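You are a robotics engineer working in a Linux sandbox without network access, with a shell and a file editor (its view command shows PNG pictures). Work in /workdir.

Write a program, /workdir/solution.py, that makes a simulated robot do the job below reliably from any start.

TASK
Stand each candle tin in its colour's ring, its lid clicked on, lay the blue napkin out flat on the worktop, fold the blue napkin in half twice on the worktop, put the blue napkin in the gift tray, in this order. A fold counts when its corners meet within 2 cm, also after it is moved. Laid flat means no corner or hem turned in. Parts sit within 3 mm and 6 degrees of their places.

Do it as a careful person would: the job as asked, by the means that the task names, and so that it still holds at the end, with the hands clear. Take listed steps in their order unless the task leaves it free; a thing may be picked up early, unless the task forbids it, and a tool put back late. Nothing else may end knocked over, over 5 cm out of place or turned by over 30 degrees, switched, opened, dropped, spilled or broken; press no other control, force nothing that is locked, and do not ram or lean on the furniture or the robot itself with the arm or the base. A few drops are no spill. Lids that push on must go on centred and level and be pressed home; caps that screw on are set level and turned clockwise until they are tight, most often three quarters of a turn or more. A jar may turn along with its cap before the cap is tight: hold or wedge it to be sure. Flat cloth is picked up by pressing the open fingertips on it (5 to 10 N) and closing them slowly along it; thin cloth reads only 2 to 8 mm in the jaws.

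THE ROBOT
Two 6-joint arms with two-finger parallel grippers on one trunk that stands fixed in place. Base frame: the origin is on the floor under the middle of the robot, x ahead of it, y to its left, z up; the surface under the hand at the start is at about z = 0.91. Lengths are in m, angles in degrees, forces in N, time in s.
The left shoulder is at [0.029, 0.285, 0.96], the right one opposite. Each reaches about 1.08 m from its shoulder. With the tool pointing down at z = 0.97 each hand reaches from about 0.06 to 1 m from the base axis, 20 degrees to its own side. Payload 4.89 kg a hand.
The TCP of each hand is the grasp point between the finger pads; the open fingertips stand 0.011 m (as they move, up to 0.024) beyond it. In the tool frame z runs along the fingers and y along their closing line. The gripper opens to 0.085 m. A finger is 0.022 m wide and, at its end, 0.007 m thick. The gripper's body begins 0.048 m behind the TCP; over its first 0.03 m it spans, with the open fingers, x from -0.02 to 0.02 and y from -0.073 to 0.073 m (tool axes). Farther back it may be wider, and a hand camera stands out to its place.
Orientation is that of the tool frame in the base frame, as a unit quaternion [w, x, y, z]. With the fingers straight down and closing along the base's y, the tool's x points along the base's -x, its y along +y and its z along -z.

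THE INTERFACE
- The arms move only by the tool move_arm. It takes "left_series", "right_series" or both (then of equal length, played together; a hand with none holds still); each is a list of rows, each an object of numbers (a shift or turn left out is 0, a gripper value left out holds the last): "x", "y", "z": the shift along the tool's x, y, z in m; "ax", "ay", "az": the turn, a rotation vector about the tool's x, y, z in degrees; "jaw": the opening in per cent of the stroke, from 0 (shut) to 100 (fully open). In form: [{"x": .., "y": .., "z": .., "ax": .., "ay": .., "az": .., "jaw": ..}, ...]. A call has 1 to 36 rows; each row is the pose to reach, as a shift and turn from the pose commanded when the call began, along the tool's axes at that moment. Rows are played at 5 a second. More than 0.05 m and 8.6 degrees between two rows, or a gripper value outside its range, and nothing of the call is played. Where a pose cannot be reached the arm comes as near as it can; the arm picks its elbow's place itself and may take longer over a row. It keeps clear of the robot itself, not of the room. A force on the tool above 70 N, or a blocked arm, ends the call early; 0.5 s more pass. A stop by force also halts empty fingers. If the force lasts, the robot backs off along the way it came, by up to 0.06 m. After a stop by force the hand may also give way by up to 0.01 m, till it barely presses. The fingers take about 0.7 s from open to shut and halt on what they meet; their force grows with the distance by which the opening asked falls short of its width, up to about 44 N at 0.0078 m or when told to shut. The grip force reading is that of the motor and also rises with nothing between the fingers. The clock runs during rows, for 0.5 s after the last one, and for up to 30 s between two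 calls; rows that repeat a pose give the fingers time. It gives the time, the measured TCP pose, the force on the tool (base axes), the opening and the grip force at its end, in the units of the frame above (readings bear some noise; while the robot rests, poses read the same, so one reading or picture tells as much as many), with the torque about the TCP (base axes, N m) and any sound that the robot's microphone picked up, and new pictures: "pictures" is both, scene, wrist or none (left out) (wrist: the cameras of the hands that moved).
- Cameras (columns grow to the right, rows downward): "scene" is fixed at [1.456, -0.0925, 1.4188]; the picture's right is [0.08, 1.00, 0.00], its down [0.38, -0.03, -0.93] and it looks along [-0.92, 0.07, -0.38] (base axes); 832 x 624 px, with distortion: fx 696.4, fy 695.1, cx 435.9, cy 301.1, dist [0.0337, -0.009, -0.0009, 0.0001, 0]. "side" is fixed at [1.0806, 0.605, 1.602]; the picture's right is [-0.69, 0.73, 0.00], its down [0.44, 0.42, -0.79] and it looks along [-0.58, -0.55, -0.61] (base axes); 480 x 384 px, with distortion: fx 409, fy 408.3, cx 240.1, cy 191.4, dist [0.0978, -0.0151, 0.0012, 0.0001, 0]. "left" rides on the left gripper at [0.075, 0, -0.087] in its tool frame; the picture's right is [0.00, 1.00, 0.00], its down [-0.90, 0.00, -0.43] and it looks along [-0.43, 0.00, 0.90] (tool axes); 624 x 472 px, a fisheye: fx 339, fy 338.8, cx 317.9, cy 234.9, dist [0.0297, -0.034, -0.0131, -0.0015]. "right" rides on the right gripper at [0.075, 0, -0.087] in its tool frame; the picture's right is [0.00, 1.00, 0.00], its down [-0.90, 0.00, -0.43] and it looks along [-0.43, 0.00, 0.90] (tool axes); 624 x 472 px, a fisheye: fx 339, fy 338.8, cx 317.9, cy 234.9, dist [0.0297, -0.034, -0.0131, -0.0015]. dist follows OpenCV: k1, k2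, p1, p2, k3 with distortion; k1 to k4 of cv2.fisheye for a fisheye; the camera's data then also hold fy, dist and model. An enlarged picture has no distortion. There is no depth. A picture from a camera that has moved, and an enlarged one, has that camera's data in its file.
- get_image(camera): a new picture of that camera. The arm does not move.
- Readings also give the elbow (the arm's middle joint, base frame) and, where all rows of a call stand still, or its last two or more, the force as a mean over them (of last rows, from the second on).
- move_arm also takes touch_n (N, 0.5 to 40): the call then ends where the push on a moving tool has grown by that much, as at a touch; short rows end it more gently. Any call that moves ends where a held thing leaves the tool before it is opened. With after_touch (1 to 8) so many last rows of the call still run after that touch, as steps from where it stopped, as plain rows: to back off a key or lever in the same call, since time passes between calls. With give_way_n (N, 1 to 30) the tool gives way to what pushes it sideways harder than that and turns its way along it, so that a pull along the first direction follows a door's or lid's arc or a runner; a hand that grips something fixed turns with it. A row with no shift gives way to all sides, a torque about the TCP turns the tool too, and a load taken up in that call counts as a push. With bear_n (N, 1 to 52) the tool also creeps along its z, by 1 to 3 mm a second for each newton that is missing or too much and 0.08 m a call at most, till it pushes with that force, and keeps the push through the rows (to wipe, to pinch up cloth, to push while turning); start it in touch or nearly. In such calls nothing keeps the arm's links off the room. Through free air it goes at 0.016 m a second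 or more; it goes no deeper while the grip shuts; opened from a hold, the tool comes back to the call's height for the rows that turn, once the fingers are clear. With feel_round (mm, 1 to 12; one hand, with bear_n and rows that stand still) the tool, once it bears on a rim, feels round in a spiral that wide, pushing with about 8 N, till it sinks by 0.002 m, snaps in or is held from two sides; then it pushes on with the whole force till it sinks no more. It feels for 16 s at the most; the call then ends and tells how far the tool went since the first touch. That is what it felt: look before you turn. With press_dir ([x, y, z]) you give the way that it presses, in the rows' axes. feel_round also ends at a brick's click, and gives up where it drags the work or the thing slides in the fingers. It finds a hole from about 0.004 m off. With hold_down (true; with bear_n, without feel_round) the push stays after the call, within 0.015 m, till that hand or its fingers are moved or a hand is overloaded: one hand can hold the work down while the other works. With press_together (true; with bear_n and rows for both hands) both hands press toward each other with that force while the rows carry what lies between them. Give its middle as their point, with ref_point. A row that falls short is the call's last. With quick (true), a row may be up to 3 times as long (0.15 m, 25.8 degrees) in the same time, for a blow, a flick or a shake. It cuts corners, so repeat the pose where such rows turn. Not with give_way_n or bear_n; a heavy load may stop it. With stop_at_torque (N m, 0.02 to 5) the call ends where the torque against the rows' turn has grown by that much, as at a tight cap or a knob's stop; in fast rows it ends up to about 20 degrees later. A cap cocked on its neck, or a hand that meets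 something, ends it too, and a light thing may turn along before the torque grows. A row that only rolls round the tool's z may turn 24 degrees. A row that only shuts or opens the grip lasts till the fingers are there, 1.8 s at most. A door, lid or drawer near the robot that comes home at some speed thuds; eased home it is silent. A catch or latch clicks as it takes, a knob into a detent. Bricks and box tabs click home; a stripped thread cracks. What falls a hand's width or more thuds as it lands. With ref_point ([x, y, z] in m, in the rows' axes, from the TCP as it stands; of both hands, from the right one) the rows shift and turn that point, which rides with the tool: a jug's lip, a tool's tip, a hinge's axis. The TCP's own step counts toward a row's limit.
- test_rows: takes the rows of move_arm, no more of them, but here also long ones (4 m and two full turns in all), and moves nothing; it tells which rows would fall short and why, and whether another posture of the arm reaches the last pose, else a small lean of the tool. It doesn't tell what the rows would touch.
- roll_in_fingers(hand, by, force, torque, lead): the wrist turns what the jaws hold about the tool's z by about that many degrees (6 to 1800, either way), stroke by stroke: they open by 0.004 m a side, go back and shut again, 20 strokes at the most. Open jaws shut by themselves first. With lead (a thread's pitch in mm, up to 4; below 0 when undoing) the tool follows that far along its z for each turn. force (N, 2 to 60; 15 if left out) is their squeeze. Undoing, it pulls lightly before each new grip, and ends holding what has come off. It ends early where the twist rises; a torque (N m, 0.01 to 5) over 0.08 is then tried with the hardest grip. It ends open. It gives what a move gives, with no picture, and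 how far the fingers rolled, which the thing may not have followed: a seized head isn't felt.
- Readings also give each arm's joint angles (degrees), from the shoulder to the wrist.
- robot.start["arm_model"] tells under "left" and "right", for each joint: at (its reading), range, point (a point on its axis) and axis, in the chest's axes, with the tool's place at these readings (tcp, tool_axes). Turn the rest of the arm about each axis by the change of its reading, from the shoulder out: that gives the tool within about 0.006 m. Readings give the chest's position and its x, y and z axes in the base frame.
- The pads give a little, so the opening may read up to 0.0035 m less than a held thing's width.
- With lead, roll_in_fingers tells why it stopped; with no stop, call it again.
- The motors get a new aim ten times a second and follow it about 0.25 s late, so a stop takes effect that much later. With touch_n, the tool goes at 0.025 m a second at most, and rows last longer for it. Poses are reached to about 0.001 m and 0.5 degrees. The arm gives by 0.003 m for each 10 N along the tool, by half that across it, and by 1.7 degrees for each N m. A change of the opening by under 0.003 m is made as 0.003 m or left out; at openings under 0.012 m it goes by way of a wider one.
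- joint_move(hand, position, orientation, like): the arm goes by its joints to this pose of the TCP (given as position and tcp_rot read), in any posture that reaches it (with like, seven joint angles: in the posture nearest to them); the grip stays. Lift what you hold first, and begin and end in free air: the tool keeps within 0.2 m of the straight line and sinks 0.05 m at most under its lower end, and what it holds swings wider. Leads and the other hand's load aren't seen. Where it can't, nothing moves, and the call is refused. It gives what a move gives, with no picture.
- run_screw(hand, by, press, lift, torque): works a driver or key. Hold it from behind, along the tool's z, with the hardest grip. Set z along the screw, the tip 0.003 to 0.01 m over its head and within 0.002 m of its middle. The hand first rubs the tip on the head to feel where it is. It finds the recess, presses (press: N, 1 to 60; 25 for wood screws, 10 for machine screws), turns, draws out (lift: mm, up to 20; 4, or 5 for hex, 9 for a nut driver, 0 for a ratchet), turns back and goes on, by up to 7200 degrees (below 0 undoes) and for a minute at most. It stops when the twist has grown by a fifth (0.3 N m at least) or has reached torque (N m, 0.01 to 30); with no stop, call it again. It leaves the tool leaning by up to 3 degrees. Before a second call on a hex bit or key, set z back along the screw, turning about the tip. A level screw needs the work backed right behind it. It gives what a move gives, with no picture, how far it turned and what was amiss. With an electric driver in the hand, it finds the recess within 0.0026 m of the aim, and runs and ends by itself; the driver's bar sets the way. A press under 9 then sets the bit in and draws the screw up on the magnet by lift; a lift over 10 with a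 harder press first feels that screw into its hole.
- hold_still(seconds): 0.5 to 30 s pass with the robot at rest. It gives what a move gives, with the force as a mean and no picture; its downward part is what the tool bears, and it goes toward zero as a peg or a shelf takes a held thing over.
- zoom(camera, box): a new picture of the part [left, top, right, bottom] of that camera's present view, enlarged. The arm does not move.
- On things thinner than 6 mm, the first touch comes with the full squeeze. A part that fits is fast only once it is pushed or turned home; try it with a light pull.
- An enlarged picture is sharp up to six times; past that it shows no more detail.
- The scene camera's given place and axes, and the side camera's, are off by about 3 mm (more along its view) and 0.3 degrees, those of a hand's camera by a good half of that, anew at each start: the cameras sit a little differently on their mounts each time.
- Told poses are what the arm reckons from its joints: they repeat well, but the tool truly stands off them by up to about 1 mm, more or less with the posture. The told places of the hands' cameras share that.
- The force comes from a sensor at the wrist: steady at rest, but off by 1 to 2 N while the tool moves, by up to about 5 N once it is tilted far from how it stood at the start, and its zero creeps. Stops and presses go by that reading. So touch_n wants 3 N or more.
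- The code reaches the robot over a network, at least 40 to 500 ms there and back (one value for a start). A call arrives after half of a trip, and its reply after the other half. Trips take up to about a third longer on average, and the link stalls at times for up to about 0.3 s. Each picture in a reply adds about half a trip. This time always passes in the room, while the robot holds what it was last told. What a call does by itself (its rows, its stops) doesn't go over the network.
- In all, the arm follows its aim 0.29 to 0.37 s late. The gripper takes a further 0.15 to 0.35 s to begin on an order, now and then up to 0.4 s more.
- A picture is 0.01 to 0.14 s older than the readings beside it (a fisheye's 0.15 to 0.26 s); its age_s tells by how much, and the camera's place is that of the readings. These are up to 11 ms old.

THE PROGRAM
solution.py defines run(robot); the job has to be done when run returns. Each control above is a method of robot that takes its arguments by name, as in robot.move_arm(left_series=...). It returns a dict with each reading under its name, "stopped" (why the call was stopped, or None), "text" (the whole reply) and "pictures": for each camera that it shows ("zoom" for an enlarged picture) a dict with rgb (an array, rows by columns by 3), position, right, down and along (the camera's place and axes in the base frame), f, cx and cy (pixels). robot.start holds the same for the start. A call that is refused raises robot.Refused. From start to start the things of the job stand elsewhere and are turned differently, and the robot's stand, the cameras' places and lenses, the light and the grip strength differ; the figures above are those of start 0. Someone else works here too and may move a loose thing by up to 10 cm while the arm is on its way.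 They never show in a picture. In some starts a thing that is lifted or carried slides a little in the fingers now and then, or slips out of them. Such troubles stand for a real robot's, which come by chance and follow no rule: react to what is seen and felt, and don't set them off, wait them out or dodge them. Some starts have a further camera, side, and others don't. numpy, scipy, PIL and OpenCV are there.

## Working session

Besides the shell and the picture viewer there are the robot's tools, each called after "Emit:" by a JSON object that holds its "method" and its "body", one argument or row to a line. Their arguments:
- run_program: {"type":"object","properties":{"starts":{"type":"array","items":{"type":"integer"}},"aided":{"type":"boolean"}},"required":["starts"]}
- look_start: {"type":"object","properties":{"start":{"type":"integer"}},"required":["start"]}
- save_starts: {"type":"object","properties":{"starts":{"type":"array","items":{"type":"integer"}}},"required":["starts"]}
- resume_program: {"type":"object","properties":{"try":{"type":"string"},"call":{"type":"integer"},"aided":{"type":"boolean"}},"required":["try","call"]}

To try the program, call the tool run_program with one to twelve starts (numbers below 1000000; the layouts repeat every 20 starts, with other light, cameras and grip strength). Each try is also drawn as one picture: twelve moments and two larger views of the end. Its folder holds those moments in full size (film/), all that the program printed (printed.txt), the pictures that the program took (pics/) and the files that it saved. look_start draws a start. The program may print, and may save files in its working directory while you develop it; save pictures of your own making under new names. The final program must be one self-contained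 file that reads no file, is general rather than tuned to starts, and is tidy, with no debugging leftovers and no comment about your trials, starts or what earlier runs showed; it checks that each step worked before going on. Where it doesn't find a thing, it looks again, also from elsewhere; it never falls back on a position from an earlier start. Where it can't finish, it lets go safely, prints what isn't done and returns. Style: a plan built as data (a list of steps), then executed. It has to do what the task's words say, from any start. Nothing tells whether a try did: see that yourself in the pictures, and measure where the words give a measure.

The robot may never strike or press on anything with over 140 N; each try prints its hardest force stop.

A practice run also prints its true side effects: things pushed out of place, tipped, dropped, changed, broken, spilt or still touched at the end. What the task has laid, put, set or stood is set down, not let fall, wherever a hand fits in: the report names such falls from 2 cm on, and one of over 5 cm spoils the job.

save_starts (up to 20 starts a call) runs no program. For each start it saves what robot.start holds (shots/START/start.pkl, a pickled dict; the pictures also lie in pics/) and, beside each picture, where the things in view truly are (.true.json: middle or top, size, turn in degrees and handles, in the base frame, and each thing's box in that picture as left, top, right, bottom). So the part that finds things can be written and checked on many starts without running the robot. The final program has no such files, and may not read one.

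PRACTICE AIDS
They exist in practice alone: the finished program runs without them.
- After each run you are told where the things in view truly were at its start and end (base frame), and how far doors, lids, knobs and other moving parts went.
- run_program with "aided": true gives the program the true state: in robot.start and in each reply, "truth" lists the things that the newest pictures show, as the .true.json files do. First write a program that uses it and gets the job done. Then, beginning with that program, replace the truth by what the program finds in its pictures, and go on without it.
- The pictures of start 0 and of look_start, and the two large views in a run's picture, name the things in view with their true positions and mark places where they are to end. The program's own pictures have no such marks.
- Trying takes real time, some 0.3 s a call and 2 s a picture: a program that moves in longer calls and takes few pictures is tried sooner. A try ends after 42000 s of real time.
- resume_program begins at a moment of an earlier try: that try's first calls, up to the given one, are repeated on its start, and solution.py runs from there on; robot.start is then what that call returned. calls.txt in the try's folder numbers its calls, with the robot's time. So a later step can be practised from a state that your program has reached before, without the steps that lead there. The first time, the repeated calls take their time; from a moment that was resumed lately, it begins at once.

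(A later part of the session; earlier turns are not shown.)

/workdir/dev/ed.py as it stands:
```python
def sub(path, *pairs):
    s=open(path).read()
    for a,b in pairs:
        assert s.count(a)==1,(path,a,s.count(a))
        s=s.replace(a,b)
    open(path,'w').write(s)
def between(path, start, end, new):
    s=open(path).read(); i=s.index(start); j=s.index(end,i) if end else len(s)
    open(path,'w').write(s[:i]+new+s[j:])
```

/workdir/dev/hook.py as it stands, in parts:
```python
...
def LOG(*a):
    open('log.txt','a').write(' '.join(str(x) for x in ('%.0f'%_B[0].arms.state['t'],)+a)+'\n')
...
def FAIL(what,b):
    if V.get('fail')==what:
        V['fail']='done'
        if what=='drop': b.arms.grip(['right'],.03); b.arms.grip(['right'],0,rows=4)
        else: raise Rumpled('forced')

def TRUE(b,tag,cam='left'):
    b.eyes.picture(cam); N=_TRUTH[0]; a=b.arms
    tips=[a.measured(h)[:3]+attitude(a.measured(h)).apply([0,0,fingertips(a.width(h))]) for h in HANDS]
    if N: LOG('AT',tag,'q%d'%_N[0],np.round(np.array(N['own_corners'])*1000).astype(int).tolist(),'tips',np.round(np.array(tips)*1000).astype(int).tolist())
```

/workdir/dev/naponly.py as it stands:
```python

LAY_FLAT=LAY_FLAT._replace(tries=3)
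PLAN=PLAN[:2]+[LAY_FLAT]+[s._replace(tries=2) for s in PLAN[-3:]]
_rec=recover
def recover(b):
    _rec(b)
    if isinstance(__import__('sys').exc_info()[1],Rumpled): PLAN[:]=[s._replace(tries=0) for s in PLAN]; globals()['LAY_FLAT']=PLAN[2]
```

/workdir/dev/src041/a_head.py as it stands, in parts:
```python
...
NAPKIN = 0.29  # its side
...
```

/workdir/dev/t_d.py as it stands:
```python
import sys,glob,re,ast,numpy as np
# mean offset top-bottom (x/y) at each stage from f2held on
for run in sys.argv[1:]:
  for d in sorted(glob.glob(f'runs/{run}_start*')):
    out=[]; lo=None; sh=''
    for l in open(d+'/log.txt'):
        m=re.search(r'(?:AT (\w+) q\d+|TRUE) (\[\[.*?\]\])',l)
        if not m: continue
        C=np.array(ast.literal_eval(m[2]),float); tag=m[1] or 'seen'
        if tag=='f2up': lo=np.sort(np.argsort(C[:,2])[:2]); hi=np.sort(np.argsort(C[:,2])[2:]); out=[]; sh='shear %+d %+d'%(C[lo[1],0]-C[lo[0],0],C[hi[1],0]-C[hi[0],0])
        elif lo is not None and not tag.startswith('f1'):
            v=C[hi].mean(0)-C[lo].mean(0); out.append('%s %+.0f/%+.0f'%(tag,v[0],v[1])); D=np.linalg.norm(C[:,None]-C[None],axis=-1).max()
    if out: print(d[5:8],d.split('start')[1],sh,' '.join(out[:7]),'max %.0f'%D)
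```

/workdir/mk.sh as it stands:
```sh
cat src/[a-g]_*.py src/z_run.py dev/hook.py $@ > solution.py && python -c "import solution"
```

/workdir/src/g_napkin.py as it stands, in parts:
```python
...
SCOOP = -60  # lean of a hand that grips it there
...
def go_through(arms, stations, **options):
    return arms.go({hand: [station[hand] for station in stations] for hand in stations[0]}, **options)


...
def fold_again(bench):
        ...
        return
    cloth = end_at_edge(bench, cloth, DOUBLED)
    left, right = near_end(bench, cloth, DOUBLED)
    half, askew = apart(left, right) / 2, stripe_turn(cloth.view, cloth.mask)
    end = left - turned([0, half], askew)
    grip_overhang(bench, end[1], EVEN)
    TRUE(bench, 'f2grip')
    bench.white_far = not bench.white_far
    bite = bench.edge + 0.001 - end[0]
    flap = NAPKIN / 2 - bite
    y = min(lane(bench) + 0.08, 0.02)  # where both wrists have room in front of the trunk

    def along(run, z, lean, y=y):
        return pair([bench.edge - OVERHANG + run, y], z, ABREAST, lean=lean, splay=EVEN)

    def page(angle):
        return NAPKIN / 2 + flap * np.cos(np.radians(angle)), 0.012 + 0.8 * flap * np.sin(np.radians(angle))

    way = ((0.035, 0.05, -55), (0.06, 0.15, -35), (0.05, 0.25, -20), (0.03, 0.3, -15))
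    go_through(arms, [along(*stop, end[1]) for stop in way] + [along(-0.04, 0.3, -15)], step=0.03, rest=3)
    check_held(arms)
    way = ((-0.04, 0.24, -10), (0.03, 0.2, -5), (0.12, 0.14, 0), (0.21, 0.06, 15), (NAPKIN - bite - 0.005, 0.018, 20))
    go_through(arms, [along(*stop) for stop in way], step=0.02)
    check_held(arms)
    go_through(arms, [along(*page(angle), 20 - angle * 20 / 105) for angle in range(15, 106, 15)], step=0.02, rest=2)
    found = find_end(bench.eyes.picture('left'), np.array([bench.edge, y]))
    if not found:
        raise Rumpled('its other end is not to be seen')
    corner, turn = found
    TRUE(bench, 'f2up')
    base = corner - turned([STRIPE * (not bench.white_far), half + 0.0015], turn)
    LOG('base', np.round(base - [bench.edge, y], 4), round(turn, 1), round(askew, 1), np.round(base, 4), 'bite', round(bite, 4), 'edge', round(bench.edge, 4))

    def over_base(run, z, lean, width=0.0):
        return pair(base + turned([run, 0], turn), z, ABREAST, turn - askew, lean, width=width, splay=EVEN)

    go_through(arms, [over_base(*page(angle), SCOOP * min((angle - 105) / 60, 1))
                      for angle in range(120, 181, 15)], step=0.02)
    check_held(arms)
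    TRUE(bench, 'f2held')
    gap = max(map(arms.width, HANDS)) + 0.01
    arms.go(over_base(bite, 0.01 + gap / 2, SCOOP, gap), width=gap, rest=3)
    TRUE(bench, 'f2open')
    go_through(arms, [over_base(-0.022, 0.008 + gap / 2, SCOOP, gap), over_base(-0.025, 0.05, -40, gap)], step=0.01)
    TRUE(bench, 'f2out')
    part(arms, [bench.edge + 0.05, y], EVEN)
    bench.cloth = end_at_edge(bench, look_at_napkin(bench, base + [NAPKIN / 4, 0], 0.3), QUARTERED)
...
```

View /workdir/v/t.jpg

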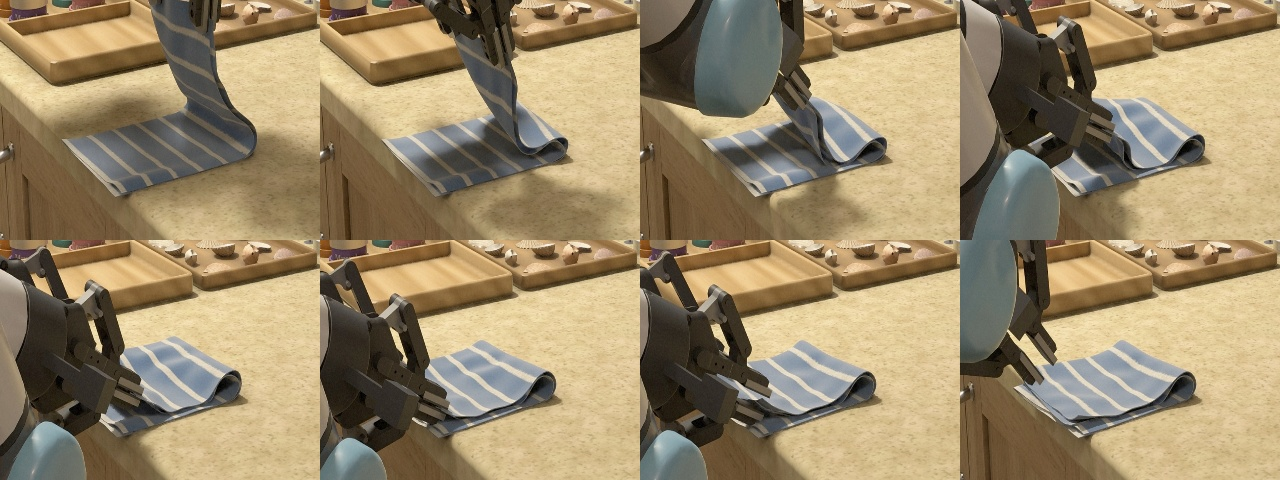

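```bash
cd /workdir && python - <<'EOF'
import sys; sys.path.insert(0,'dev')
from ed import sub
sub('src/g_napkin.py',
('''    go_through(arms, [over_base(*page(angle), SCOOP * min((angle - 105) / 60, 1))
                      for angle in range(120, 181, 15)], step=0.02)
''','''    way = ((0.085, 0.085, -22), (0.062, 0.058, -44), (0.044, 0.036, SCOOP), (0.03, 0.02, SCOOP), (bite, 0.012, SCOOP))
    FAIL(0, way := WAY(bench, way))
    go_through(arms, [over_base(*stop) for stop in way], step=0.02)  # low, so that the end is drawn there, not pushed
'''),
("    bite = bench.edge + 0.001 - end[0]\n    flap = NAPKIN / 2 - bite\n","    bite = bench.edge - 0.003 - end[0]\n    flap = NAPKIN / 2 - bite - 0.004\n"),
("(NAPKIN - bite - 0.005, 0.018, 20)","(NAPKIN - bite - 0.009, 0.018, 20)"),
("half + 0.0015]","half + 0.0025]"),
("    TRUE(bench, 'f2up')\n","    TRUE(bench, 'f2up', 'right')\n"))
EOF
cat dev/naponly.py > dev/k4.py; cat >> dev/k4.py <<'EOF'
def WAY(b,way):
    v=int(abs(b.eyes.error['left'][0])*1e7)%2; LOG('variant',v)
    return ((.092,.08,-25),(.072,.053,-48),(.054,.032,-60),(.036,.018,-60),way[-1]) if v else way
EOF
./mk.sh dev/k4.py
```

```text
(no output)
```

Emit:
{"method": "run_program", "body": {
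  "starts": [500,503,504,505,508,509,511,512,513,516,517,518],
  "aided": true
}}

```text
start 500: the program ran to its end; ended at 203 s after 91 calls; force stops 0; side effects: none; picture: runs/044_start500/film.png
truly, at the start (base frame, m): candle tin middle [0.529, -0.453, 0.927], turned -87.0 degrees; candle tin middle [0.504, -0.334, 0.927], turned 94.0 degrees; candle tin middle [0.674, -0.12, 0.927], turned -10.0 degrees; candle tin middle [0.695, -0.254, 0.927], turned 95.0 degrees; tin lid middle [0.529, -0.182, 0.916], turned -97.0 degrees; tin lid middle [0.582, -0.378, 0.916], turned -171.0 degrees; tin lid middle [0.614, -0.256, 0.916], turned -177.0 degrees; tin lid middle [0.674, -0.405, 0.916], turned 171.0 degrees; blue napkin middle [0.613, 0.075, 0.928], its own corners [[0.638, 0.116, 0.911], [0.683, 0.031, 0.911], [0.551, -0.025, 0.911], [0.522, 0.183, 0.911]], 30% lying open; worktop top [0.85, 0.12, 0.91], turned -90.0 degrees; gift tray top [0.605, 0.364, 0.914], turned -90.0 degrees; gift tray middle [0.605, 0.44, 0.922], turned -90.0 degrees; scallop shell middle [0.776, 0.316, 0.919], turned -134.0 degrees; whelk shell middle [0.761, 0.372, 0.923], turned 64.0 degrees; cockle shell middle [0.76, 0.422, 0.921], turned -74.0 degrees; whelk shell middle [0.835, 0.325, 0.926], turned 69.0 degrees
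truly, at the end (base frame, m): candle tin middle [0.529, -0.453, 0.927], turned -87.0 degrees; candle tin middle [0.504, -0.334, 0.927], turned 94.0 degrees; candle tin middle [0.674, -0.12, 0.927], turned -10.0 degrees; candle tin middle [0.695, -0.254, 0.927], turned 95.0 degrees; tin lid middle [0.529, -0.182, 0.916], turned -97.0 degrees; tin lid middle [0.582, -0.378, 0.916], turned -171.0 degrees; tin lid middle [0.614, -0.256, 0.916], turned -177.0 degrees; tin lid middle [0.674, -0.405, 0.916], turned 171.0 degrees; blue napkin middle [0.599, 0.356, 0.918], its own corners [[0.523, 0.288, 0.916], [0.53, 0.288, 0.922], [0.525, 0.291, 0.921], [0.525, 0.29, 0.917]], 26% lying open; worktop top [0.85, 0.12, 0.91], turned -90.0 degrees; gift tray top [0.605, 0.364, 0.914], turned -90.0 degrees; gift tray middle [0.605, 0.44, 0.922], turned -90.0 degrees; whelk shell middle [0.761, 0.372, 0.923], turned 64.0 degrees; cockle shell middle [0.76, 0.422, 0.921], turned -74.0 degrees; scallop shell middle [0.776, 0.316, 0.919], turned -134.0 degrees; scallop shell middle [0.768, 0.488, 0.92], turned -86.0 degrees
truly, parts that move: kitchen scale tare button slides from 0 (shut) to 2 (open) mm: -0 at the start, -0 to -0 on the way, -0 at the end; top linen drawer unit drawer slides from 0 (shut) to 475 (open) mm: -0 at the start, -0 to -0 on the way, -0 at the end; right glassware cupboard door turns from 0 (shut) to 94 (open) degrees: 0 at the start, 0 to 0 on the way, 0 at the end; second linen drawer unit drawer slides from 0 (shut) to 475 (open) mm: 0 at the start, 0 to 0 on the way, 0 at the end

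start 503: the program ran to its end; ended at 200 s after 91 calls; force stops 0; side effects: none; picture: runs/044_start503/film.png
truly, at the start (base frame, m): candle tin middle [0.619, -0.154, 0.927], turned -116.0 degrees; candle tin middle [0.581, -0.239, 0.927], turned 129.0 degrees; candle tin middle [0.707, -0.15, 0.927], turned 179.0 degrees; candle tin middle [0.711, -0.231, 0.927], turned 145.0 degrees; tin lid middle [0.567, -0.336, 0.916], turned -94.0 degrees; tin lid middle [0.599, -0.452, 0.916], turned 166.0 degrees; tin lid middle [0.72, -0.352, 0.916], turned -64.0 degrees; tin lid middle [0.726, -0.453, 0.916], turned 92.0 degrees; blue napkin middle [0.674, 0.081, 0.924], its own corners [[0.713, 0.114, 0.911], [0.737, 0.02, 0.911], [0.607, 0.001, 0.911], [0.626, 0.218, 0.911]], 31% lying open; worktop top [0.9, 0.17, 0.91], turned -90.0 degrees; gift tray top [0.655, 0.414, 0.914], turned -90.0 degrees; gift tray middle [0.655, 0.49, 0.922], turned -90.0 degrees; top linen drawer unit drawer middle [0.742, -0.205, 0.776], slid to -0.0 (shut 0.0, open 0.475); tea towel middle [0.89, -0.275, 0.913], its own corners [[0.776, -0.442, 0.911], [0.781, -0.44, 0.913], [0.78, -0.433, 0.914], [0.78, -0.429, 0.916]], 27% lying open
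truly, at the end (base frame, m): candle tin middle [0.619, -0.154, 0.927], turned -116.0 degrees; candle tin middle [0.581, -0.239, 0.927], turned 129.0 degrees; candle tin middle [0.707, -0.15, 0.927], turned 179.0 degrees; candle tin middle [0.711, -0.231, 0.927], turned 145.0 degrees; tin lid middle [0.567, -0.336, 0.916], turned -94.0 degrees; tin lid middle [0.599, -0.452, 0.916], turned 166.0 degrees; tin lid middle [0.72, -0.352, 0.916], turned -64.0 degrees; tin lid middle [0.726, -0.453, 0.916], turned 92.0 degrees; blue napkin middle [0.648, 0.406, 0.917], its own corners [[0.573, 0.339, 0.916], [0.581, 0.338, 0.92], [0.575, 0.341, 0.919], [0.575, 0.339, 0.917]], 26% lying open; worktop top [0.9, 0.17, 0.91], turned -90.0 degrees; gift tray top [0.655, 0.414, 0.914], turned -90.0 degrees; gift tray middle [0.655, 0.49, 0.922], turned -90.0 degrees; whelk shell middle [0.81, 0.422, 0.923], turned 64.0 degrees; cockle shell middle [0.81, 0.472, 0.921], turned -74.0 degrees; scallop shell middle [0.826, 0.366, 0.919], turned -134.0 degrees; scallop shell middle [0.818, 0.538, 0.92], turned -86.0 degrees
truly, parts that move: top linen drawer unit drawer slides from 0 (shut) to 475 (open) mm: -0 at the start, -0 to -0 on the way, -0 at the end; kitchen scale tare button slides from 0 (shut) to 2 (open) mm: -0 at the start, -0 to -0 on the way, -0 at the end; second linen drawer unit drawer slides from 0 (shut) to 475 (open) mm: 0 at the start, 0 to 0 on the way, 0 at the end

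start 504: the program ran to its end; ended at 278 s after 118 calls; force stops 0; side effects: none; picture: runs/044_start504/film.png
truly, at the start (base frame, m): candle tin middle [0.617, -0.143, 0.927], turned 99.0 degrees; candle tin middle [0.681, -0.27, 0.927], turned -58.0 degrees; candle tin middle [0.87, -0.086, 0.927], turned -103.0 degrees; candle tin middle [0.775, -0.306, 0.927], turned -32.0 degrees; tin lid middle [0.637, -0.356, 0.916], turned -95.0 degrees; tin lid middle [0.647, -0.498, 0.916], turned 29.0 degrees; tin lid middle [0.734, -0.385, 0.916], turned -91.0 degrees; tin lid middle [0.735, -0.478, 0.916], turned 178.0 degrees; blue napkin middle [0.761, 0.002, 0.927], its own corners [[0.781, 0.041, 0.911], [0.82, -0.043, 0.911], [0.726, -0.092, 0.911], [0.669, 0.101, 0.911]], 29% lying open; worktop top [0.95, 0.12, 0.91], turned -90.0 degrees; gift tray top [0.705, 0.364, 0.914], turned -90.0 degrees; gift tray middle [0.705, 0.44, 0.922], turned -90.0 degrees
truly, at the end (base frame, m): candle tin middle [0.617, -0.143, 0.927], turned 99.0 degrees; candle tin middle [0.681, -0.27, 0.927], turned -58.0 degrees; candle tin middle [0.882, -0.09, 0.927], turned -113.0 degrees; candle tin middle [0.775, -0.306, 0.927], turned -32.0 degrees; tin lid middle [0.637, -0.356, 0.916], turned -95.0 degrees; tin lid middle [0.647, -0.498, 0.916], turned 29.0 degrees; tin lid middle [0.734, -0.385, 0.916], turned -91.0 degrees; tin lid middle [0.735, -0.478, 0.916], turned 178.0 degrees; blue napkin middle [0.699, 0.356, 0.918], its own corners [[0.623, 0.29, 0.916], [0.628, 0.292, 0.929], [0.625, 0.292, 0.921], [0.626, 0.294, 0.917]], 26% lying open; worktop top [0.95, 0.12, 0.91], turned -90.0 degrees; gift tray top [0.705, 0.364, 0.914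], turned -90.0 degrees; gift tray middle [0.705, 0.44, 0.922], turned -90.0 degrees; whelk shell middle [0.861, 0.372, 0.923], turned 64.0 degrees; cockle shell middle [0.86, 0.422, 0.921], turned -74.0 degrees; scallop shell middle [0.876, 0.316, 0.919], turned -134.0 degrees; scallop shell middle [0.868, 0.488, 0.92], turned -86.0 degrees
truly, parts that move: kitchen scale tare button slides from 0 (shut) to 2 (open) mm: -0 at the start, -0 to -0 on the way, -0 at the end; top linen drawer unit drawer slides from 0 (shut) to 475 (open) mm: -0 at the start, -0 to -0 on the way, -0 at the end; right glassware cupboard door turns from 0 (shut) to 94 (open) degrees: 0 at the start, 0 to 0 on the way, 0 at the end
99 trouble with "the napkin laid out flat": it does not lie flat yet

start 505: the program ran to its end; ended at 340 s after 123 calls; force stops 0; side effects: none; picture: runs/044_start505/film.png
truly, at the start (base frame, m): candle tin middle [0.603, -0.361, 0.927], turned 167.0 degrees; candle tin middle [0.597, -0.454, 0.927], turned 135.0 degrees; candle tin middle [0.757, -0.227, 0.927], turned -35.0 degrees; candle tin middle [0.709, -0.373, 0.927], turned 35.0 degrees; tin lid middle [0.682, -0.494, 0.916], turned 12.0 degrees; tin lid middle [0.631, -0.595, 0.916], turned 29.0 degrees; tin lid middle [0.765, -0.457, 0.916], turned -172.0 degrees; tin lid middle [0.764, -0.583, 0.916], turned -133.0 degrees; blue napkin middle [0.721, -0.024, 0.924], its own corners [[0.763, 0.006, 0.911], [0.793, -0.084, 0.911], [0.615, -0.101, 0.911], [0.669, 0.106, 0.911]], 33% lying open; worktop top [0.95, 0.02, 0.91], turned -90.0 degrees; gift tray top [0.705, 0.264, 0.914], turned -90.0 degrees; gift tray middle [0.705, 0.34, 0.922], turned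 -90.0 degrees
truly, at the end (base frame, m): candle tin middle [0.603, -0.361, 0.927], turned 167.0 degrees; candle tin middle [0.597, -0.454, 0.927], turned 135.0 degrees; candle tin middle [0.757, -0.227, 0.927], turned -35.0 degrees; candle tin middle [0.709, -0.373, 0.927], turned 35.0 degrees; tin lid middle [0.682, -0.494, 0.916], turned 12.0 degrees; tin lid middle [0.631, -0.595, 0.916], turned 29.0 degrees; tin lid middle [0.765, -0.457, 0.916], turned -172.0 degrees; tin lid middle [0.764, -0.583, 0.916], turned -133.0 degrees; blue napkin middle [0.698, 0.26, 0.918], its own corners [[0.619, 0.187, 0.916], [0.636, 0.192, 0.923], [0.635, 0.194, 0.922], [0.621, 0.191, 0.917]], 27% lying open; worktop top [0.95, 0.02, 0.91], turned -90.0 degrees; gift tray top [0.705, 0.264, 0.914], turned -90.0 degrees; gift tray middle [0.705, 0.34, 0.922], turned -90.0 degrees; whelk shell middle [0.861, 0.272, 0.923], turned 64.0 degrees; cockle shell middle [0.86, 0.322, 0.921], turned -74.0 degrees; scallop shell middle [0.876, 0.216, 0.919], turned -134.0 degrees; scallop shell middle [0.868, 0.388, 0.92], turned -86.0 degrees
truly, parts that move: kitchen scale tare button slides from 0 (shut) to 2 (open) mm: -0 at the start, -0 to -0 on the way, -0 at the end; top linen drawer unit drawer slides from 0 (shut) to 475 (open) mm: -0 at the start, -0 to -0 on the way, -0 at the end; right glassware cupboard door turns from 0 (shut) to 94 (open) degrees: 0 at the start, 0 to 0 on the way, 0 at the end
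69 trouble with "the napkin laid out flat": the fingers did not take the cloth

start 508: the program ran to its end; ended at 207 s after 91 calls; force stops 0; side effects: none; picture: runs/044_start508/film.png
truly, at the start (base frame, m): candle tin middle [0.753, -0.185, 0.927], turned -71.0 degrees; candle tin middle [0.662, -0.31, 0.927], turned -109.0 degrees; candle tin middle [0.726, -0.451, 0.927], turned 125.0 degrees; candle tin middle [0.758, -0.3, 0.927], turned 8.0 degrees; tin lid middle [0.628, -0.183, 0.916], turned -115.0 degrees; tin lid middle [0.602, -0.531, 0.916], turned -3.0 degrees; tin lid middle [0.629, -0.426, 0.916], turned 156.0 degrees; tin lid middle [0.716, -0.548, 0.916], turned 172.0 degrees; blue napkin middle [0.727, 0.007, 0.928], its own corners [[0.766, 0.037, 0.911], [0.792, -0.05, 0.911], [0.629, -0.049, 0.911], [0.708, 0.143, 0.911]], 31% lying open; worktop top [0.95, 0.07, 0.91], turned -90.0 degrees; gift tray top [0.705, 0.314, 0.914], turned -90.0 degrees; gift tray middle [0.705, 0.39, 0.922], turned -90.0 degrees; whelk shell middle [0.861, 0.322, 0.923], turned 64.0 degrees; scallop shell middle [0.876, 0.266, 0.919], turned -134.0 degrees
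truly, at the end (base frame, m): candle tin middle [0.753, -0.185, 0.927], turned -71.0 degrees; candle tin middle [0.662, -0.31, 0.927], turned -109.0 degrees; candle tin middle [0.726, -0.451, 0.927], turned 125.0 degrees; candle tin middle [0.758, -0.3, 0.927], turned 8.0 degrees; tin lid middle [0.628, -0.183, 0.916], turned -115.0 degrees; tin lid middle [0.602, -0.531, 0.916], turned -3.0 degrees; tin lid middle [0.629, -0.426, 0.916], turned 156.0 degrees; tin lid middle [0.716, -0.548, 0.916], turned 172.0 degrees; blue napkin middle [0.696, 0.303, 0.918], its own corners [[0.611, 0.238, 0.916], [0.638, 0.236, 0.921], [0.633, 0.239, 0.92], [0.614, 0.243, 0.917]], 28% lying open; worktop top [0.95, 0.07, 0.91], turned -90.0 degrees; gift tray top [0.705, 0.314, 0.914], turned -90.0 degrees; gift tray middle [0.705, 0.39, 0.922], turned -90.0 degrees; whelk shell middle [0.861, 0.322, 0.923], turned 64.0 degrees; cockle shell middle [0.86, 0.372, 0.921], turned -74.0 degrees; scallop shell middle [0.876, 0.266, 0.919], turned -134.0 degrees; scallop shell middle [0.868, 0.438, 0.92], turned -86.0 degrees
truly, parts that move: kitchen scale tare button slides from 0 (shut) to 2 (open) mm: -0 at the start, -0 to -0 on the way, -0 at the end; top linen drawer unit drawer slides from 0 (shut) to 475 (open) mm: -0 at the start, -0 to -0 on the way, -0 at the end; right glassware cupboard door turns from 0 (shut) to 94 (open) degrees: 0 at the start, 0 to 0 on the way, 0 at the end

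start 509: the program ran to its end; ended at 207 s after 91 calls; force stops 0; side effects: none; picture: runs/044_start509/film.png
truly, at the start (base frame, m): candle tin middle [0.682, -0.409, 0.927], turned 85.0 degrees; candle tin middle [0.539, -0.246, 0.927], turned 98.0 degrees; candle tin middle [0.638, -0.218, 0.927], turned -27.0 degrees; candle tin middle [0.647, -0.332, 0.927], turned 77.0 degrees; tin lid middle [0.511, -0.439, 0.916], turned -95.0 degrees; tin lid middle [0.531, -0.543, 0.916], turned -24.0 degrees; tin lid middle [0.522, -0.337, 0.916], turned 34.0 degrees; tin lid middle [0.67, -0.499, 0.916], turned -166.0 degrees; blue napkin middle [0.621, -0.003, 0.927], its own corners [[0.664, 0.032, 0.911], [0.684, -0.045, 0.911], [0.535, -0.08, 0.911], [0.592, 0.128, 0.911]], 32% lying open; worktop top [0.85, 0.07, 0.91], turned -90.0 degrees; gift tray top [0.605, 0.314, 0.914], turned -90.0 degrees; gift tray middle [0.605, 0.39, 0.922], turned -90.0 degrees; scallop shell middle [0.776, 0.266, 0.919], turned -134.0 degrees
truly, at the end (base frame, m): candle tin middle [0.682, -0.409, 0.927], turned 85.0 degrees; candle tin middle [0.539, -0.246, 0.927], turned 98.0 degrees; candle tin middle [0.638, -0.218, 0.927], turned -27.0 degrees; candle tin middle [0.647, -0.332, 0.927], turned 77.0 degrees; tin lid middle [0.511, -0.439, 0.916], turned -95.0 degrees; tin lid middle [0.531, -0.543, 0.916], turned -24.0 degrees; tin lid middle [0.522, -0.337, 0.916], turned 34.0 degrees; tin lid middle [0.67, -0.499, 0.916], turned -166.0 degrees; blue napkin middle [0.6, 0.309, 0.918], its own corners [[0.525, 0.242, 0.916], [0.533, 0.24, 0.923], [0.528, 0.244, 0.921], [0.528, 0.241, 0.917]], 26% lying open; worktop top [0.85, 0.07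, 0.91], turned -90.0 degrees; gift tray top [0.605, 0.314, 0.914], turned -90.0 degrees; gift tray middle [0.605, 0.39, 0.922], turned -90.0 degrees; whelk shell middle [0.761, 0.322, 0.923], turned 64.0 degrees; cockle shell middle [0.76, 0.372, 0.921], turned -74.0 degrees; scallop shell middle [0.776, 0.266, 0.919], turned -134.0 degrees; scallop shell middle [0.768, 0.438, 0.92], turned -86.0 degrees
truly, parts that move: kitchen scale tare button slides from 0 (shut) to 2 (open) mm: -0 at the start, -0 to -0 on the way, -0 at the end; top linen drawer unit drawer slides from 0 (shut) to 475 (open) mm: -0 at the start, -0 to -0 on the way, -0 at the end; right glassware cupboard door turns from 0 (shut) to 94 (open) degrees: 0 at the start, 0 to 0 on the way, 0 at the end

start 511: the program ran to its end; ended at 270 s after 102 calls; force stops 0; side effects: none; picture: runs/044_start511/film.png
truly, at the start (base frame, m): candle tin middle [0.468, -0.319, 0.927], turned 105.0 degrees; candle tin middle [0.428, -0.458, 0.927], turned 81.0 degrees; candle tin middle [0.65, -0.268, 0.927], turned -97.0 degrees; candle tin middle [0.585, -0.436, 0.927], turned 41.0 degrees; tin lid middle [0.422, -0.549, 0.916], turned -92.0 degrees; tin lid middle [0.459, -0.627, 0.916], turned -83.0 degrees; tin lid middle [0.575, -0.546, 0.916], turned -88.0 degrees; tin lid middle [0.578, -0.624, 0.916], turned 165.0 degrees; blue napkin middle [0.518, -0.104, 0.927], its own corners [[0.544, -0.044, 0.911], [0.589, -0.129, 0.911], [0.486, -0.196, 0.911], [0.417, 0.0, 0.911]], 35% lying open; worktop top [0.75, -0.03, 0.91], turned -90.0 degrees; gift tray top [0.505, 0.214, 0.914], turned -90.0 degrees; gift tray middle [0.505, 0.29, 0.922], turned -90.0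 degrees; scallop shell middle [0.676, 0.166, 0.919], turned -134.0 degrees; whelk shell middle [0.66, 0.222, 0.923], turned 64.0 degrees; cockle shell middle [0.66, 0.272, 0.921], turned -74.0 degrees; whelk shell middle [0.735, 0.175, 0.926], turned 69.0 degrees
truly, at the end (base frame, m): candle tin middle [0.468, -0.319, 0.927], turned 105.0 degrees; candle tin middle [0.428, -0.458, 0.927], turned 81.0 degrees; candle tin middle [0.65, -0.268, 0.927], turned -97.0 degrees; candle tin middle [0.585, -0.436, 0.927], turned 41.0 degrees; tin lid middle [0.422, -0.549, 0.916], turned -92.0 degrees; tin lid middle [0.459, -0.627, 0.916], turned -83.0 degrees; tin lid middle [0.575, -0.546, 0.916], turned -88.0 degrees; tin lid middle [0.578, -0.624, 0.916], turned 165.0 degrees; blue napkin middle [0.498, 0.209, 0.917], its own corners [[0.423, 0.141, 0.916], [0.433, 0.14, 0.921], [0.426, 0.143, 0.921], [0.426, 0.14, 0.916]], 26% lying open; worktop top [0.75, -0.03, 0.91], turned -90.0 degrees; gift tray top [0.505, 0.214, 0.914], turned -90.0 degrees; gift tray middle [0.505, 0.29, 0.922], turned -90.0 degrees; whelk shell middle [0.66, 0.222, 0.923], turned 64.0 degrees; cockle shell middle [0.66, 0.272, 0.921], turned -74.0 degrees; scallop shell middle [0.676, 0.166, 0.919], turned -134.0 degrees; scallop shell middle [0.668, 0.338, 0.92], turned -86.0 degrees
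truly, parts that move: kitchen scale tare button slides from 0 (shut) to 2 (open) mm: -0 at the start, -0 to -0 on the way, -0 at the end; top linen drawer unit drawer slides from 0 (shut) to 475 (open) mm: -0 at the start, -0 to -0 on the way, -0 at the end
63 trouble with "the napkin laid out flat": the fingers did not take the cloth

start 512: the program ran to its end; ended at 260 s after 112 calls; force stops 0; side effects: none; picture: runs/044_start512/film.png
truly, at the start (base frame, m): candle tin middle [0.573, -0.284, 0.927], turned -104.0 degrees; candle tin middle [0.565, -0.378, 0.927], turned 134.0 degrees; candle tin middle [0.541, -0.488, 0.927], turned -23.0 degrees; candle tin middle [0.653, -0.337, 0.927], turned 3.0 degrees; tin lid middle [0.621, -0.485, 0.916], turned -97.0 degrees; tin lid middle [0.59, -0.574, 0.916], turned -89.0 degrees; tin lid middle [0.725, -0.436, 0.916], turned -168.0 degrees; tin lid middle [0.687, -0.585, 0.916], turned -119.0 degrees; blue napkin middle [0.707, -0.094, 0.929], its own corners [[0.732, -0.063, 0.911], [0.777, -0.111, 0.911], [0.655, -0.191, 0.911], [0.609, -0.011, 0.911]], 29% lying open; worktop top [0.9, 0.02, 0.91], turned -90.0 degrees; gift tray top [0.655, 0.264, 0.914], turned -90.0 degrees; gift tray middle [0.655, 0.34, 0.922], turned -90.0 degrees; whelk shell middle [0.811, 0.272, 0.923], turned 64.0 degrees; scallop shell middle [0.826, 0.216, 0.919], turned -134.0 degrees; cockle shell middle [0.81, 0.322, 0.921], turned -74.0 degrees; whelk shell middle [0.885, 0.225, 0.926], turned 69.0 degrees
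truly, at the end (base frame, m): candle tin middle [0.573, -0.284, 0.927], turned -104.0 degrees; candle tin middle [0.565, -0.378, 0.927], turned 134.0 degrees; candle tin middle [0.541, -0.488, 0.927], turned -23.0 degrees; candle tin middle [0.653, -0.337, 0.927], turned 3.0 degrees; tin lid middle [0.621, -0.485, 0.916], turned -97.0 degrees; tin lid middle [0.59, -0.574, 0.916], turned -89.0 degrees; tin lid middle [0.725, -0.436, 0.916], turned -168.0 degrees; tin lid middle [0.687, -0.585, 0.916], turned -119.0 degrees; blue napkin middle [0.646, 0.256, 0.917], its own corners [[0.574, 0.186, 0.916], [0.58, 0.186, 0.921], [0.576, 0.19, 0.92], [0.573, 0.187, 0.916]], 27% lying open; worktop top [0.9, 0.02, 0.91], turned -90.0 degrees; gift tray top [0.655, 0.264, 0.914], turned -90.0 degrees; gift tray middle [0.655, 0.34, 0.922], turned -90.0 degrees; whelk shell middle [0.811, 0.272, 0.923], turned 64.0 degrees; cockle shell middle [0.81, 0.322, 0.921], turned -74.0 degrees; scallop shell middle [0.826, 0.216, 0.919], turned -134.0 degrees; scallop shell middle [0.818, 0.388, 0.92], turned -86.0 degrees
truly, parts that move: kitchen scale tare button slides from 0 (shut) to 2 (open) mm: -0 at the start, -0 to -0 on the way, -0 at the end; top linen drawer unit drawer slides from 0 (shut) to 475 (open) mm: -0 at the start, -0 to -0 on the way, -0 at the end; right glassware cupboard door turns from 0 (shut) to 94 (open) degrees: 0 at the start, 0 to 0 on the way, 0 at the end

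start 513: the program ran to its end; ended at 346 s after 128 calls; force stops 0; side effects: none; picture: runs/044_start513/film.png
truly, at the start (base frame, m): candle tin middle [0.532, -0.224, 0.927], turned -34.0 degrees; candle tin middle [0.53, -0.393, 0.927], turned -121.0 degrees; candle tin middle [0.678, -0.313, 0.927], turned -17.0 degrees; candle tin middle [0.616, -0.408, 0.927], turned 96.0 degrees; tin lid middle [0.532, -0.476, 0.916], turned -83.0 degrees; tin lid middle [0.545, -0.552, 0.916], turned -89.0 degrees; tin lid middle [0.66, -0.495, 0.916], turned -85.0 degrees; tin lid middle [0.661, -0.585, 0.916], turned -75.0 degrees; blue napkin middle [0.601, -0.052, 0.928], its own corners [[0.647, -0.01, 0.911], [0.673, -0.11, 0.911], [0.554, -0.129, 0.911], [0.525, 0.077, 0.911]], 32% lying open; worktop top [0.85, 0.02, 0.91], turned -90.0 degrees; gift tray top [0.605, 0.264, 0.914], turned -90.0 degrees
truly, at the end (base frame, m): candle tin middle [0.543, -0.251, 0.927], turned -44.0 degrees; candle tin middle [0.53, -0.393, 0.927], turned -121.0 degrees; candle tin middle [0.678, -0.313, 0.927], turned -17.0 degrees; candle tin middle [0.616, -0.408, 0.927], turned 96.0 degrees; tin lid middle [0.532, -0.476, 0.916], turned -83.0 degrees; tin lid middle [0.545, -0.552, 0.916], turned -89.0 degrees; tin lid middle [0.66, -0.495, 0.916], turned -85.0 degrees; tin lid middle [0.661, -0.585, 0.916], turned -75.0 degrees; blue napkin middle [0.587, 0.26, 0.918], its own corners [[0.509, 0.191, 0.916], [0.528, 0.19, 0.924], [0.524, 0.193, 0.92], [0.51, 0.197, 0.919]], 25% lying open; worktop top [0.85, 0.02, 0.91], turned -90.0 degrees; gift tray top [0.605, 0.264, 0.914], turned -90.0 degrees; gift tray middle [0.605, 0.34, 0.922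], turned -90.0 degrees; whelk shell middle [0.761, 0.272, 0.923], turned 64.0 degrees; cockle shell middle [0.76, 0.322, 0.921], turned -74.0 degrees; scallop shell middle [0.776, 0.216, 0.919], turned -134.0 degrees; scallop shell middle [0.768, 0.388, 0.92], turned -86.0 degrees
truly, parts that move: kitchen scale tare button slides from 0 (shut) to 2 (open) mm: -0 at the start, -0 to -0 on the way, -0 at the end; top linen drawer unit drawer slides from 0 (shut) to 475 (open) mm: -0 at the start, -0 to -0 on the way, -0 at the end
290 trouble with "the napkin put in the tray": the fingers did not take its end cleanly

start 516: the program ran to its end; ended at 217 s after 91 calls; force stops 0; side effects: none; picture: runs/044_start516/film.png
truly, at the start (base frame, m): candle tin middle [0.512, -0.118, 0.927], turned -114.0 degrees; candle tin middle [0.539, -0.227, 0.927], turned -40.0 degrees; candle tin middle [0.691, -0.073, 0.927], turned -83.0 degrees; candle tin middle [0.596, -0.106, 0.927], turned -37.0 degrees; tin lid middle [0.519, -0.334, 0.916], turned 34.0 degrees; tin lid middle [0.502, -0.449, 0.916], turned -20.0 degrees; tin lid middle [0.655, -0.234, 0.916], turned 178.0 degrees; tin lid middle [0.634, -0.341, 0.916], turned -40.0 degrees; blue napkin middle [0.621, 0.135, 0.927], its own corners [[0.676, 0.171, 0.911], [0.67, 0.097, 0.911], [0.554, 0.078, 0.91], [0.576, 0.273, 0.911]], 30% lying open; worktop top [0.85, 0.17, 0.91], turned -90.0 degrees; gift tray top [0.605, 0.414, 0.914], turned -90.0 degrees; gift tray middle [0.605, 0.49, 0.922], turned -90.0 degrees; whelk shell middle [0.76, 0.422, 0.923], turned 64.0 degrees; scallop shell middle [0.776, 0.366, 0.919], turned -134.0 degrees
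truly, at the end (base frame, m): candle tin middle [0.512, -0.118, 0.927], turned -114.0 degrees; candle tin middle [0.539, -0.227, 0.927], turned -40.0 degrees; candle tin middle [0.697, -0.079, 0.927], turned -89.0 degrees; candle tin middle [0.596, -0.106, 0.927], turned -37.0 degrees; tin lid middle [0.519, -0.334, 0.916], turned 34.0 degrees; tin lid middle [0.502, -0.449, 0.916], turned -20.0 degrees; tin lid middle [0.655, -0.234, 0.916], turned 178.0 degrees; tin lid middle [0.634, -0.341, 0.916], turned -40.0 degrees; blue napkin middle [0.602, 0.411, 0.918], its own corners [[0.529, 0.343, 0.916], [0.537, 0.338, 0.92], [0.528, 0.341, 0.92], [0.534, 0.342, 0.917]], 26% lying open; worktop top [0.85, 0.17, 0.91], turned -90.0 degrees; gift tray top [0.605, 0.414, 0.914], turned -90.0 degrees; gift tray middle [0.605, 0.49, 0.922], turned -90.0 degrees; whelk shell middle [0.76, 0.422, 0.923], turned 64.0 degrees; cockle shell middle [0.76, 0.472, 0.921], turned -74.0 degrees; scallop shell middle [0.776, 0.366, 0.919], turned -134.0 degrees; scallop shell middle [0.768, 0.538, 0.92], turned -86.0 degrees
truly, parts that move: kitchen scale tare button slides from 0 (shut) to 2 (open) mm: -0 at the start, -0 to -0 on the way, -0 at the end; top linen drawer unit drawer slides from 0 (shut) to 475 (open) mm: -0 at the start, -0 to -0 on the way, -0 at the end; second linen drawer unit drawer slides from 0 (shut) to 475 (open) mm: 0 at the start, 0 to 0 on the way, 0 at the end

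start 517: the program ran to its end; ended at 262 s after 112 calls; force stops 0; side effects: none; picture: runs/044_start517/film.png
truly, at the start (base frame, m): candle tin middle [0.469, -0.283, 0.927], turned -70.0 degrees; candle tin middle [0.547, -0.292, 0.927], turned 92.0 degrees; candle tin middle [0.637, -0.415, 0.927], turned 79.0 degrees; candle tin middle [0.614, -0.178, 0.927], turned 101.0 degrees; tin lid middle [0.5, -0.185, 0.916], turned 158.0 degrees; tin lid middle [0.583, -0.553, 0.916], turned -19.0 degrees; tin lid middle [0.543, -0.41, 0.916], turned -25.0 degrees; tin lid middle [0.637, -0.318, 0.916], turned -86.0 degrees; blue napkin middle [0.576, 0.012, 0.927], its own corners [[0.615, 0.032, 0.911], [0.647, -0.049, 0.911], [0.52, -0.062, 0.911], [0.527, 0.127, 0.911]], 32% lying open; worktop top [0.8, 0.07, 0.91], turned -90.0 degrees; gift tray top [0.555, 0.314, 0.914], turned -90.0 degrees; gift tray middle [0.555, 0.39, 0.922], turned -90.0 degrees; scallop shell middle [0.726, 0.266, 0.919], turned -134.0 degrees; whelk shell middle [0.711, 0.322, 0.923], turned 64.0 degrees; cockle shell middle [0.71, 0.372, 0.921], turned -74.0 degrees; whelk shell middle [0.785, 0.275, 0.926], turned 69.0 degrees
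truly, at the end (base frame, m): candle tin middle [0.469, -0.283, 0.927], turned -70.0 degrees; candle tin middle [0.547, -0.292, 0.927], turned 92.0 degrees; candle tin middle [0.637, -0.415, 0.927], turned 79.0 degrees; candle tin middle [0.614, -0.178, 0.927], turned 101.0 degrees; tin lid middle [0.5, -0.185, 0.916], turned 158.0 degrees; tin lid middle [0.583, -0.553, 0.916], turned -19.0 degrees; tin lid middle [0.543, -0.41, 0.916], turned -25.0 degrees; tin lid middle [0.637, -0.318, 0.916], turned -86.0 degrees; blue napkin middle [0.55, 0.311, 0.918], its own corners [[0.477, 0.242, 0.916], [0.482, 0.241, 0.922], [0.475, 0.243, 0.921], [0.482, 0.241, 0.916]], 25% lying open; worktop top [0.8, 0.07, 0.91], turned -90.0 degrees; gift tray top [0.555, 0.314, 0.914], turned -90.0 degrees; gift tray middle [0.555, 0.39, 0.922], turned -90.0 degrees; whelk shell middle [0.711, 0.322, 0.923], turned 64.0 degrees; cockle shell middle [0.71, 0.372, 0.921], turned -74.0 degrees; scallop shell middle [0.726, 0.266, 0.919], turned -134.0 degrees; scallop shell middle [0.718, 0.438, 0.92], turned -86.0 degrees
truly, parts that move: kitchen scale tare button slides from 0 (shut) to 2 (open) mm: -0 at the start, -0 to -0 on the way, -0 at the end; top linen drawer unit drawer slides from 0 (shut) to 475 (open) mm: -0 at the start, -0 to -0 on the way, -0 at the end

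start 518: the program ran to its end; ended at 200 s after 91 calls; force stops 0; side effects: none; picture: runs/044_start518/film.png
truly, at the start (base frame, m): candle tin middle [0.478, -0.135, 0.927], turned 152.0 degrees; candle tin middle [0.493, -0.224, 0.927], turned -65.0 degrees; candle tin middle [0.59, -0.089, 0.927], turned 176.0 degrees; candle tin middle [0.637, -0.246, 0.927], turned -158.0 degrees; tin lid middle [0.475, -0.359, 0.916], turned 3.0 degrees; tin lid middle [0.497, -0.45, 0.916], turned -20.0 degrees; tin lid middle [0.579, -0.353, 0.916], turned -89.0 degrees; tin lid middle [0.618, -0.438, 0.916], turned 161.0 degrees; blue napkin middle [0.61, 0.111, 0.928], its own corners [[0.612, 0.161, 0.92], [0.683, 0.104, 0.911], [0.598, -0.003, 0.911], [0.475, 0.168, 0.911]], 32% lying open; worktop top [0.8, 0.17, 0.91], turned -90.0 degrees; gift tray top [0.555, 0.414, 0.914], turned -90.0 degrees; gift tray middle [0.555, 0.49, 0.922], turned -90.0 degrees; scallop shell middle [0.726, 0.366, 0.919], turned -134.0 degrees; whelk shell middle [0.71, 0.422, 0.923], turned 64.0 degrees; cockle shell middle [0.71, 0.472, 0.921], turned -74.0 degrees; whelk shell middle [0.785, 0.375, 0.926], turned 69.0 degrees
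truly, at the end (base frame, m): candle tin middle [0.478, -0.135, 0.927], turned 152.0 degrees; candle tin middle [0.493, -0.224, 0.927], turned -65.0 degrees; candle tin middle [0.59, -0.089, 0.927], turned 176.0 degrees; candle tin middle [0.637, -0.246, 0.927], turned -158.0 degrees; tin lid middle [0.475, -0.359, 0.916], turned 3.0 degrees; tin lid middle [0.497, -0.45, 0.916], turned -20.0 degrees; tin lid middle [0.579, -0.353, 0.916], turned -89.0 degrees; tin lid middle [0.618, -0.438, 0.916], turned 161.0 degrees; blue napkin middle [0.55, 0.411, 0.918], its own corners [[0.479, 0.342, 0.916], [0.484, 0.339, 0.92], [0.478, 0.342, 0.92], [0.482, 0.341, 0.916]], 24% lying open; worktop top [0.8, 0.17, 0.91], turned -90.0 degrees; gift tray top [0.555, 0.414, 0.914], turned -90.0 degrees; gift tray middle [0.555, 0.49, 0.922], turned -90.0 degrees; whelk shell middle [0.71, 0.422, 0.923], turned 64.0 degrees; cockle shell middle [0.71, 0.472, 0.921], turned -74.0 degrees; scallop shell middle [0.726, 0.366, 0.919], turned -134.0 degrees; scallop shell middle [0.718, 0.538, 0.92], turned -86.0 degrees
truly, parts that move: kitchen scale tare button slides from 0 (shut) to 2 (open) mm: -0 at the start, -0 to -0 on the way, -0 at the end; top linen drawer unit drawer slides from 0 (shut) to 475 (open) mm: -0 at the start, -0 to -0 on the way, -0 at the end; right glassware cupboard door turns from 0 (shut) to 94 (open) degrees: 0 at the start, 0 to 0 on the way, 0 at the end; second linen drawer unit drawer slides from 0 (shut) to 475 (open) mm: 0 at the start, 0 to 0 on the way, 0 at the end
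```

```bash
cd /workdir && python dev/t_d.py 044; grep -h variant runs/044_start*/log.txt | cut -d' ' -f3 | tr '\n' ' '; echo; python dev/t_bite.py 044 | sed 's/seen near.*bite est/bite est/; s/\. /  /g; s/\.\]/]/g; s/  */ /g'
```

```text
044 500 shear +2 +0 f2held +3/+0 f2open +1/+0 f2out -0/-0 seen -0/-0 seen +4/+0 max 9
044 503 shear +4 -1 f2held +4/+0 f2open +0/+1 f2out -0/-0 seen -0/-0 seen +4/+0 max 9
044 504 shear +3 -1 f2held +2/-2 f2open +5/+0 f2out -2/+0 seen -2/+0 seen +2/+0 max 14
044 505 shear +3 -1 f2held +14/+2 f2open +14/+3 f2out +11/+2 seen +11/+2 seen +16/+4 max 19
044 508 shear +3 -1 f2held +12/-5 f2open +10/-4 f2out +8/-4 seen +8/-4 seen +23/-3 max 28
044 509 shear +4 -1 f2held +4/-1 f2open +3/+1 f2out +0/-0 seen +0/-0 seen +4/+0 max 11
044 511 shear +7 -1 f2held +6/-1 f2open +4/+1 f2out +1/-0 seen +1/-0 seen +5/+1 max 11
044 512 shear +1 -1 f2held +3/-2 f2open -2/+0 f2out -4/-1 seen -4/-1 seen +4/+2 max 9
044 513 shear +3 +0 f2held +5/-2 f2open +2/+0 f2out +0/-2 seen +0/-2 seen -4/-2 seen -4/-2 seen +16/-2 max 21
044 516 shear +6 +0 f2held +0/-2 f2open -0/-2 f2out -4/-2 seen -4/-2 seen +1/-3 max 10
044 517 shear +5 -1 f2held -2/-0 f2open -3/+1 f2out -4/+0 seen -4/+0 seen -1/+0 max 9
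044 518 shear +6 -1 f2held +1/-2 f2open +0/-1 f2out -2/-2 seen -2/-2 seen +0/-1 max 7
0 1 0 1 0 0 1 1 1 0 1 0 
044 500 q14/17 wf 1 e461 bite est 12 held 11 | base err -2.4 at -20 z [-5 0] moved -4 d +3
044 503 q14/17 wf 1 e511 bite est 11 held 9 | base err -1.9 at -19 z [-6 -1] moved -5 d +4
044 504 q18/21 wf 1 e561 bite est 17 held 15 | base err -2.7 at -12 z [0 2] moved -5 d +2
044 505 q17/20 wf 0 e560 bite est 12 held 4 | base err +5.8 at -20 z [-4 -2] moved -0 d +14
044 508 q14/17 wf 0 e559 bite est 13 held 5 | base err +2.2 at -22 z [-15 -8] moved -4 d +12
044 509 q14/17 wf 1 e458 bite est 18 held 13 | base err -0.2 at -17 z [-6 -1] moved -2 d +4
044 511 q15/18 wf 1 e360 bite est 12 held 10 | base err +1.1 at -18 z [-5 -1] moved -4 d +6
044 512 q16/19 wf 1 e510 bite est 10 held 10 | base err -4.1 at -18 z [-8 -6] moved -8 d +3
044 513 q16/19 wf 1 e459 bite est 12 held 10 | base err +4.5 at -20 z [-10 -5] moved +0 d +5
044 516 q14/17 wf 1 e461 bite est 14 held 13 | base err -0.8 at -12 z [-2 1] moved -0 d +0
044 517 q16/19 wf 1 e410 bite est 12 held 14 | base err -0.5 at -14 z [-5 -2] moved -2 d -2
044 518 q14/17 wf 1 e412 bite est 11 held 10 | base err -1.3 at -13 z [0 1] moved -4 d +1
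```

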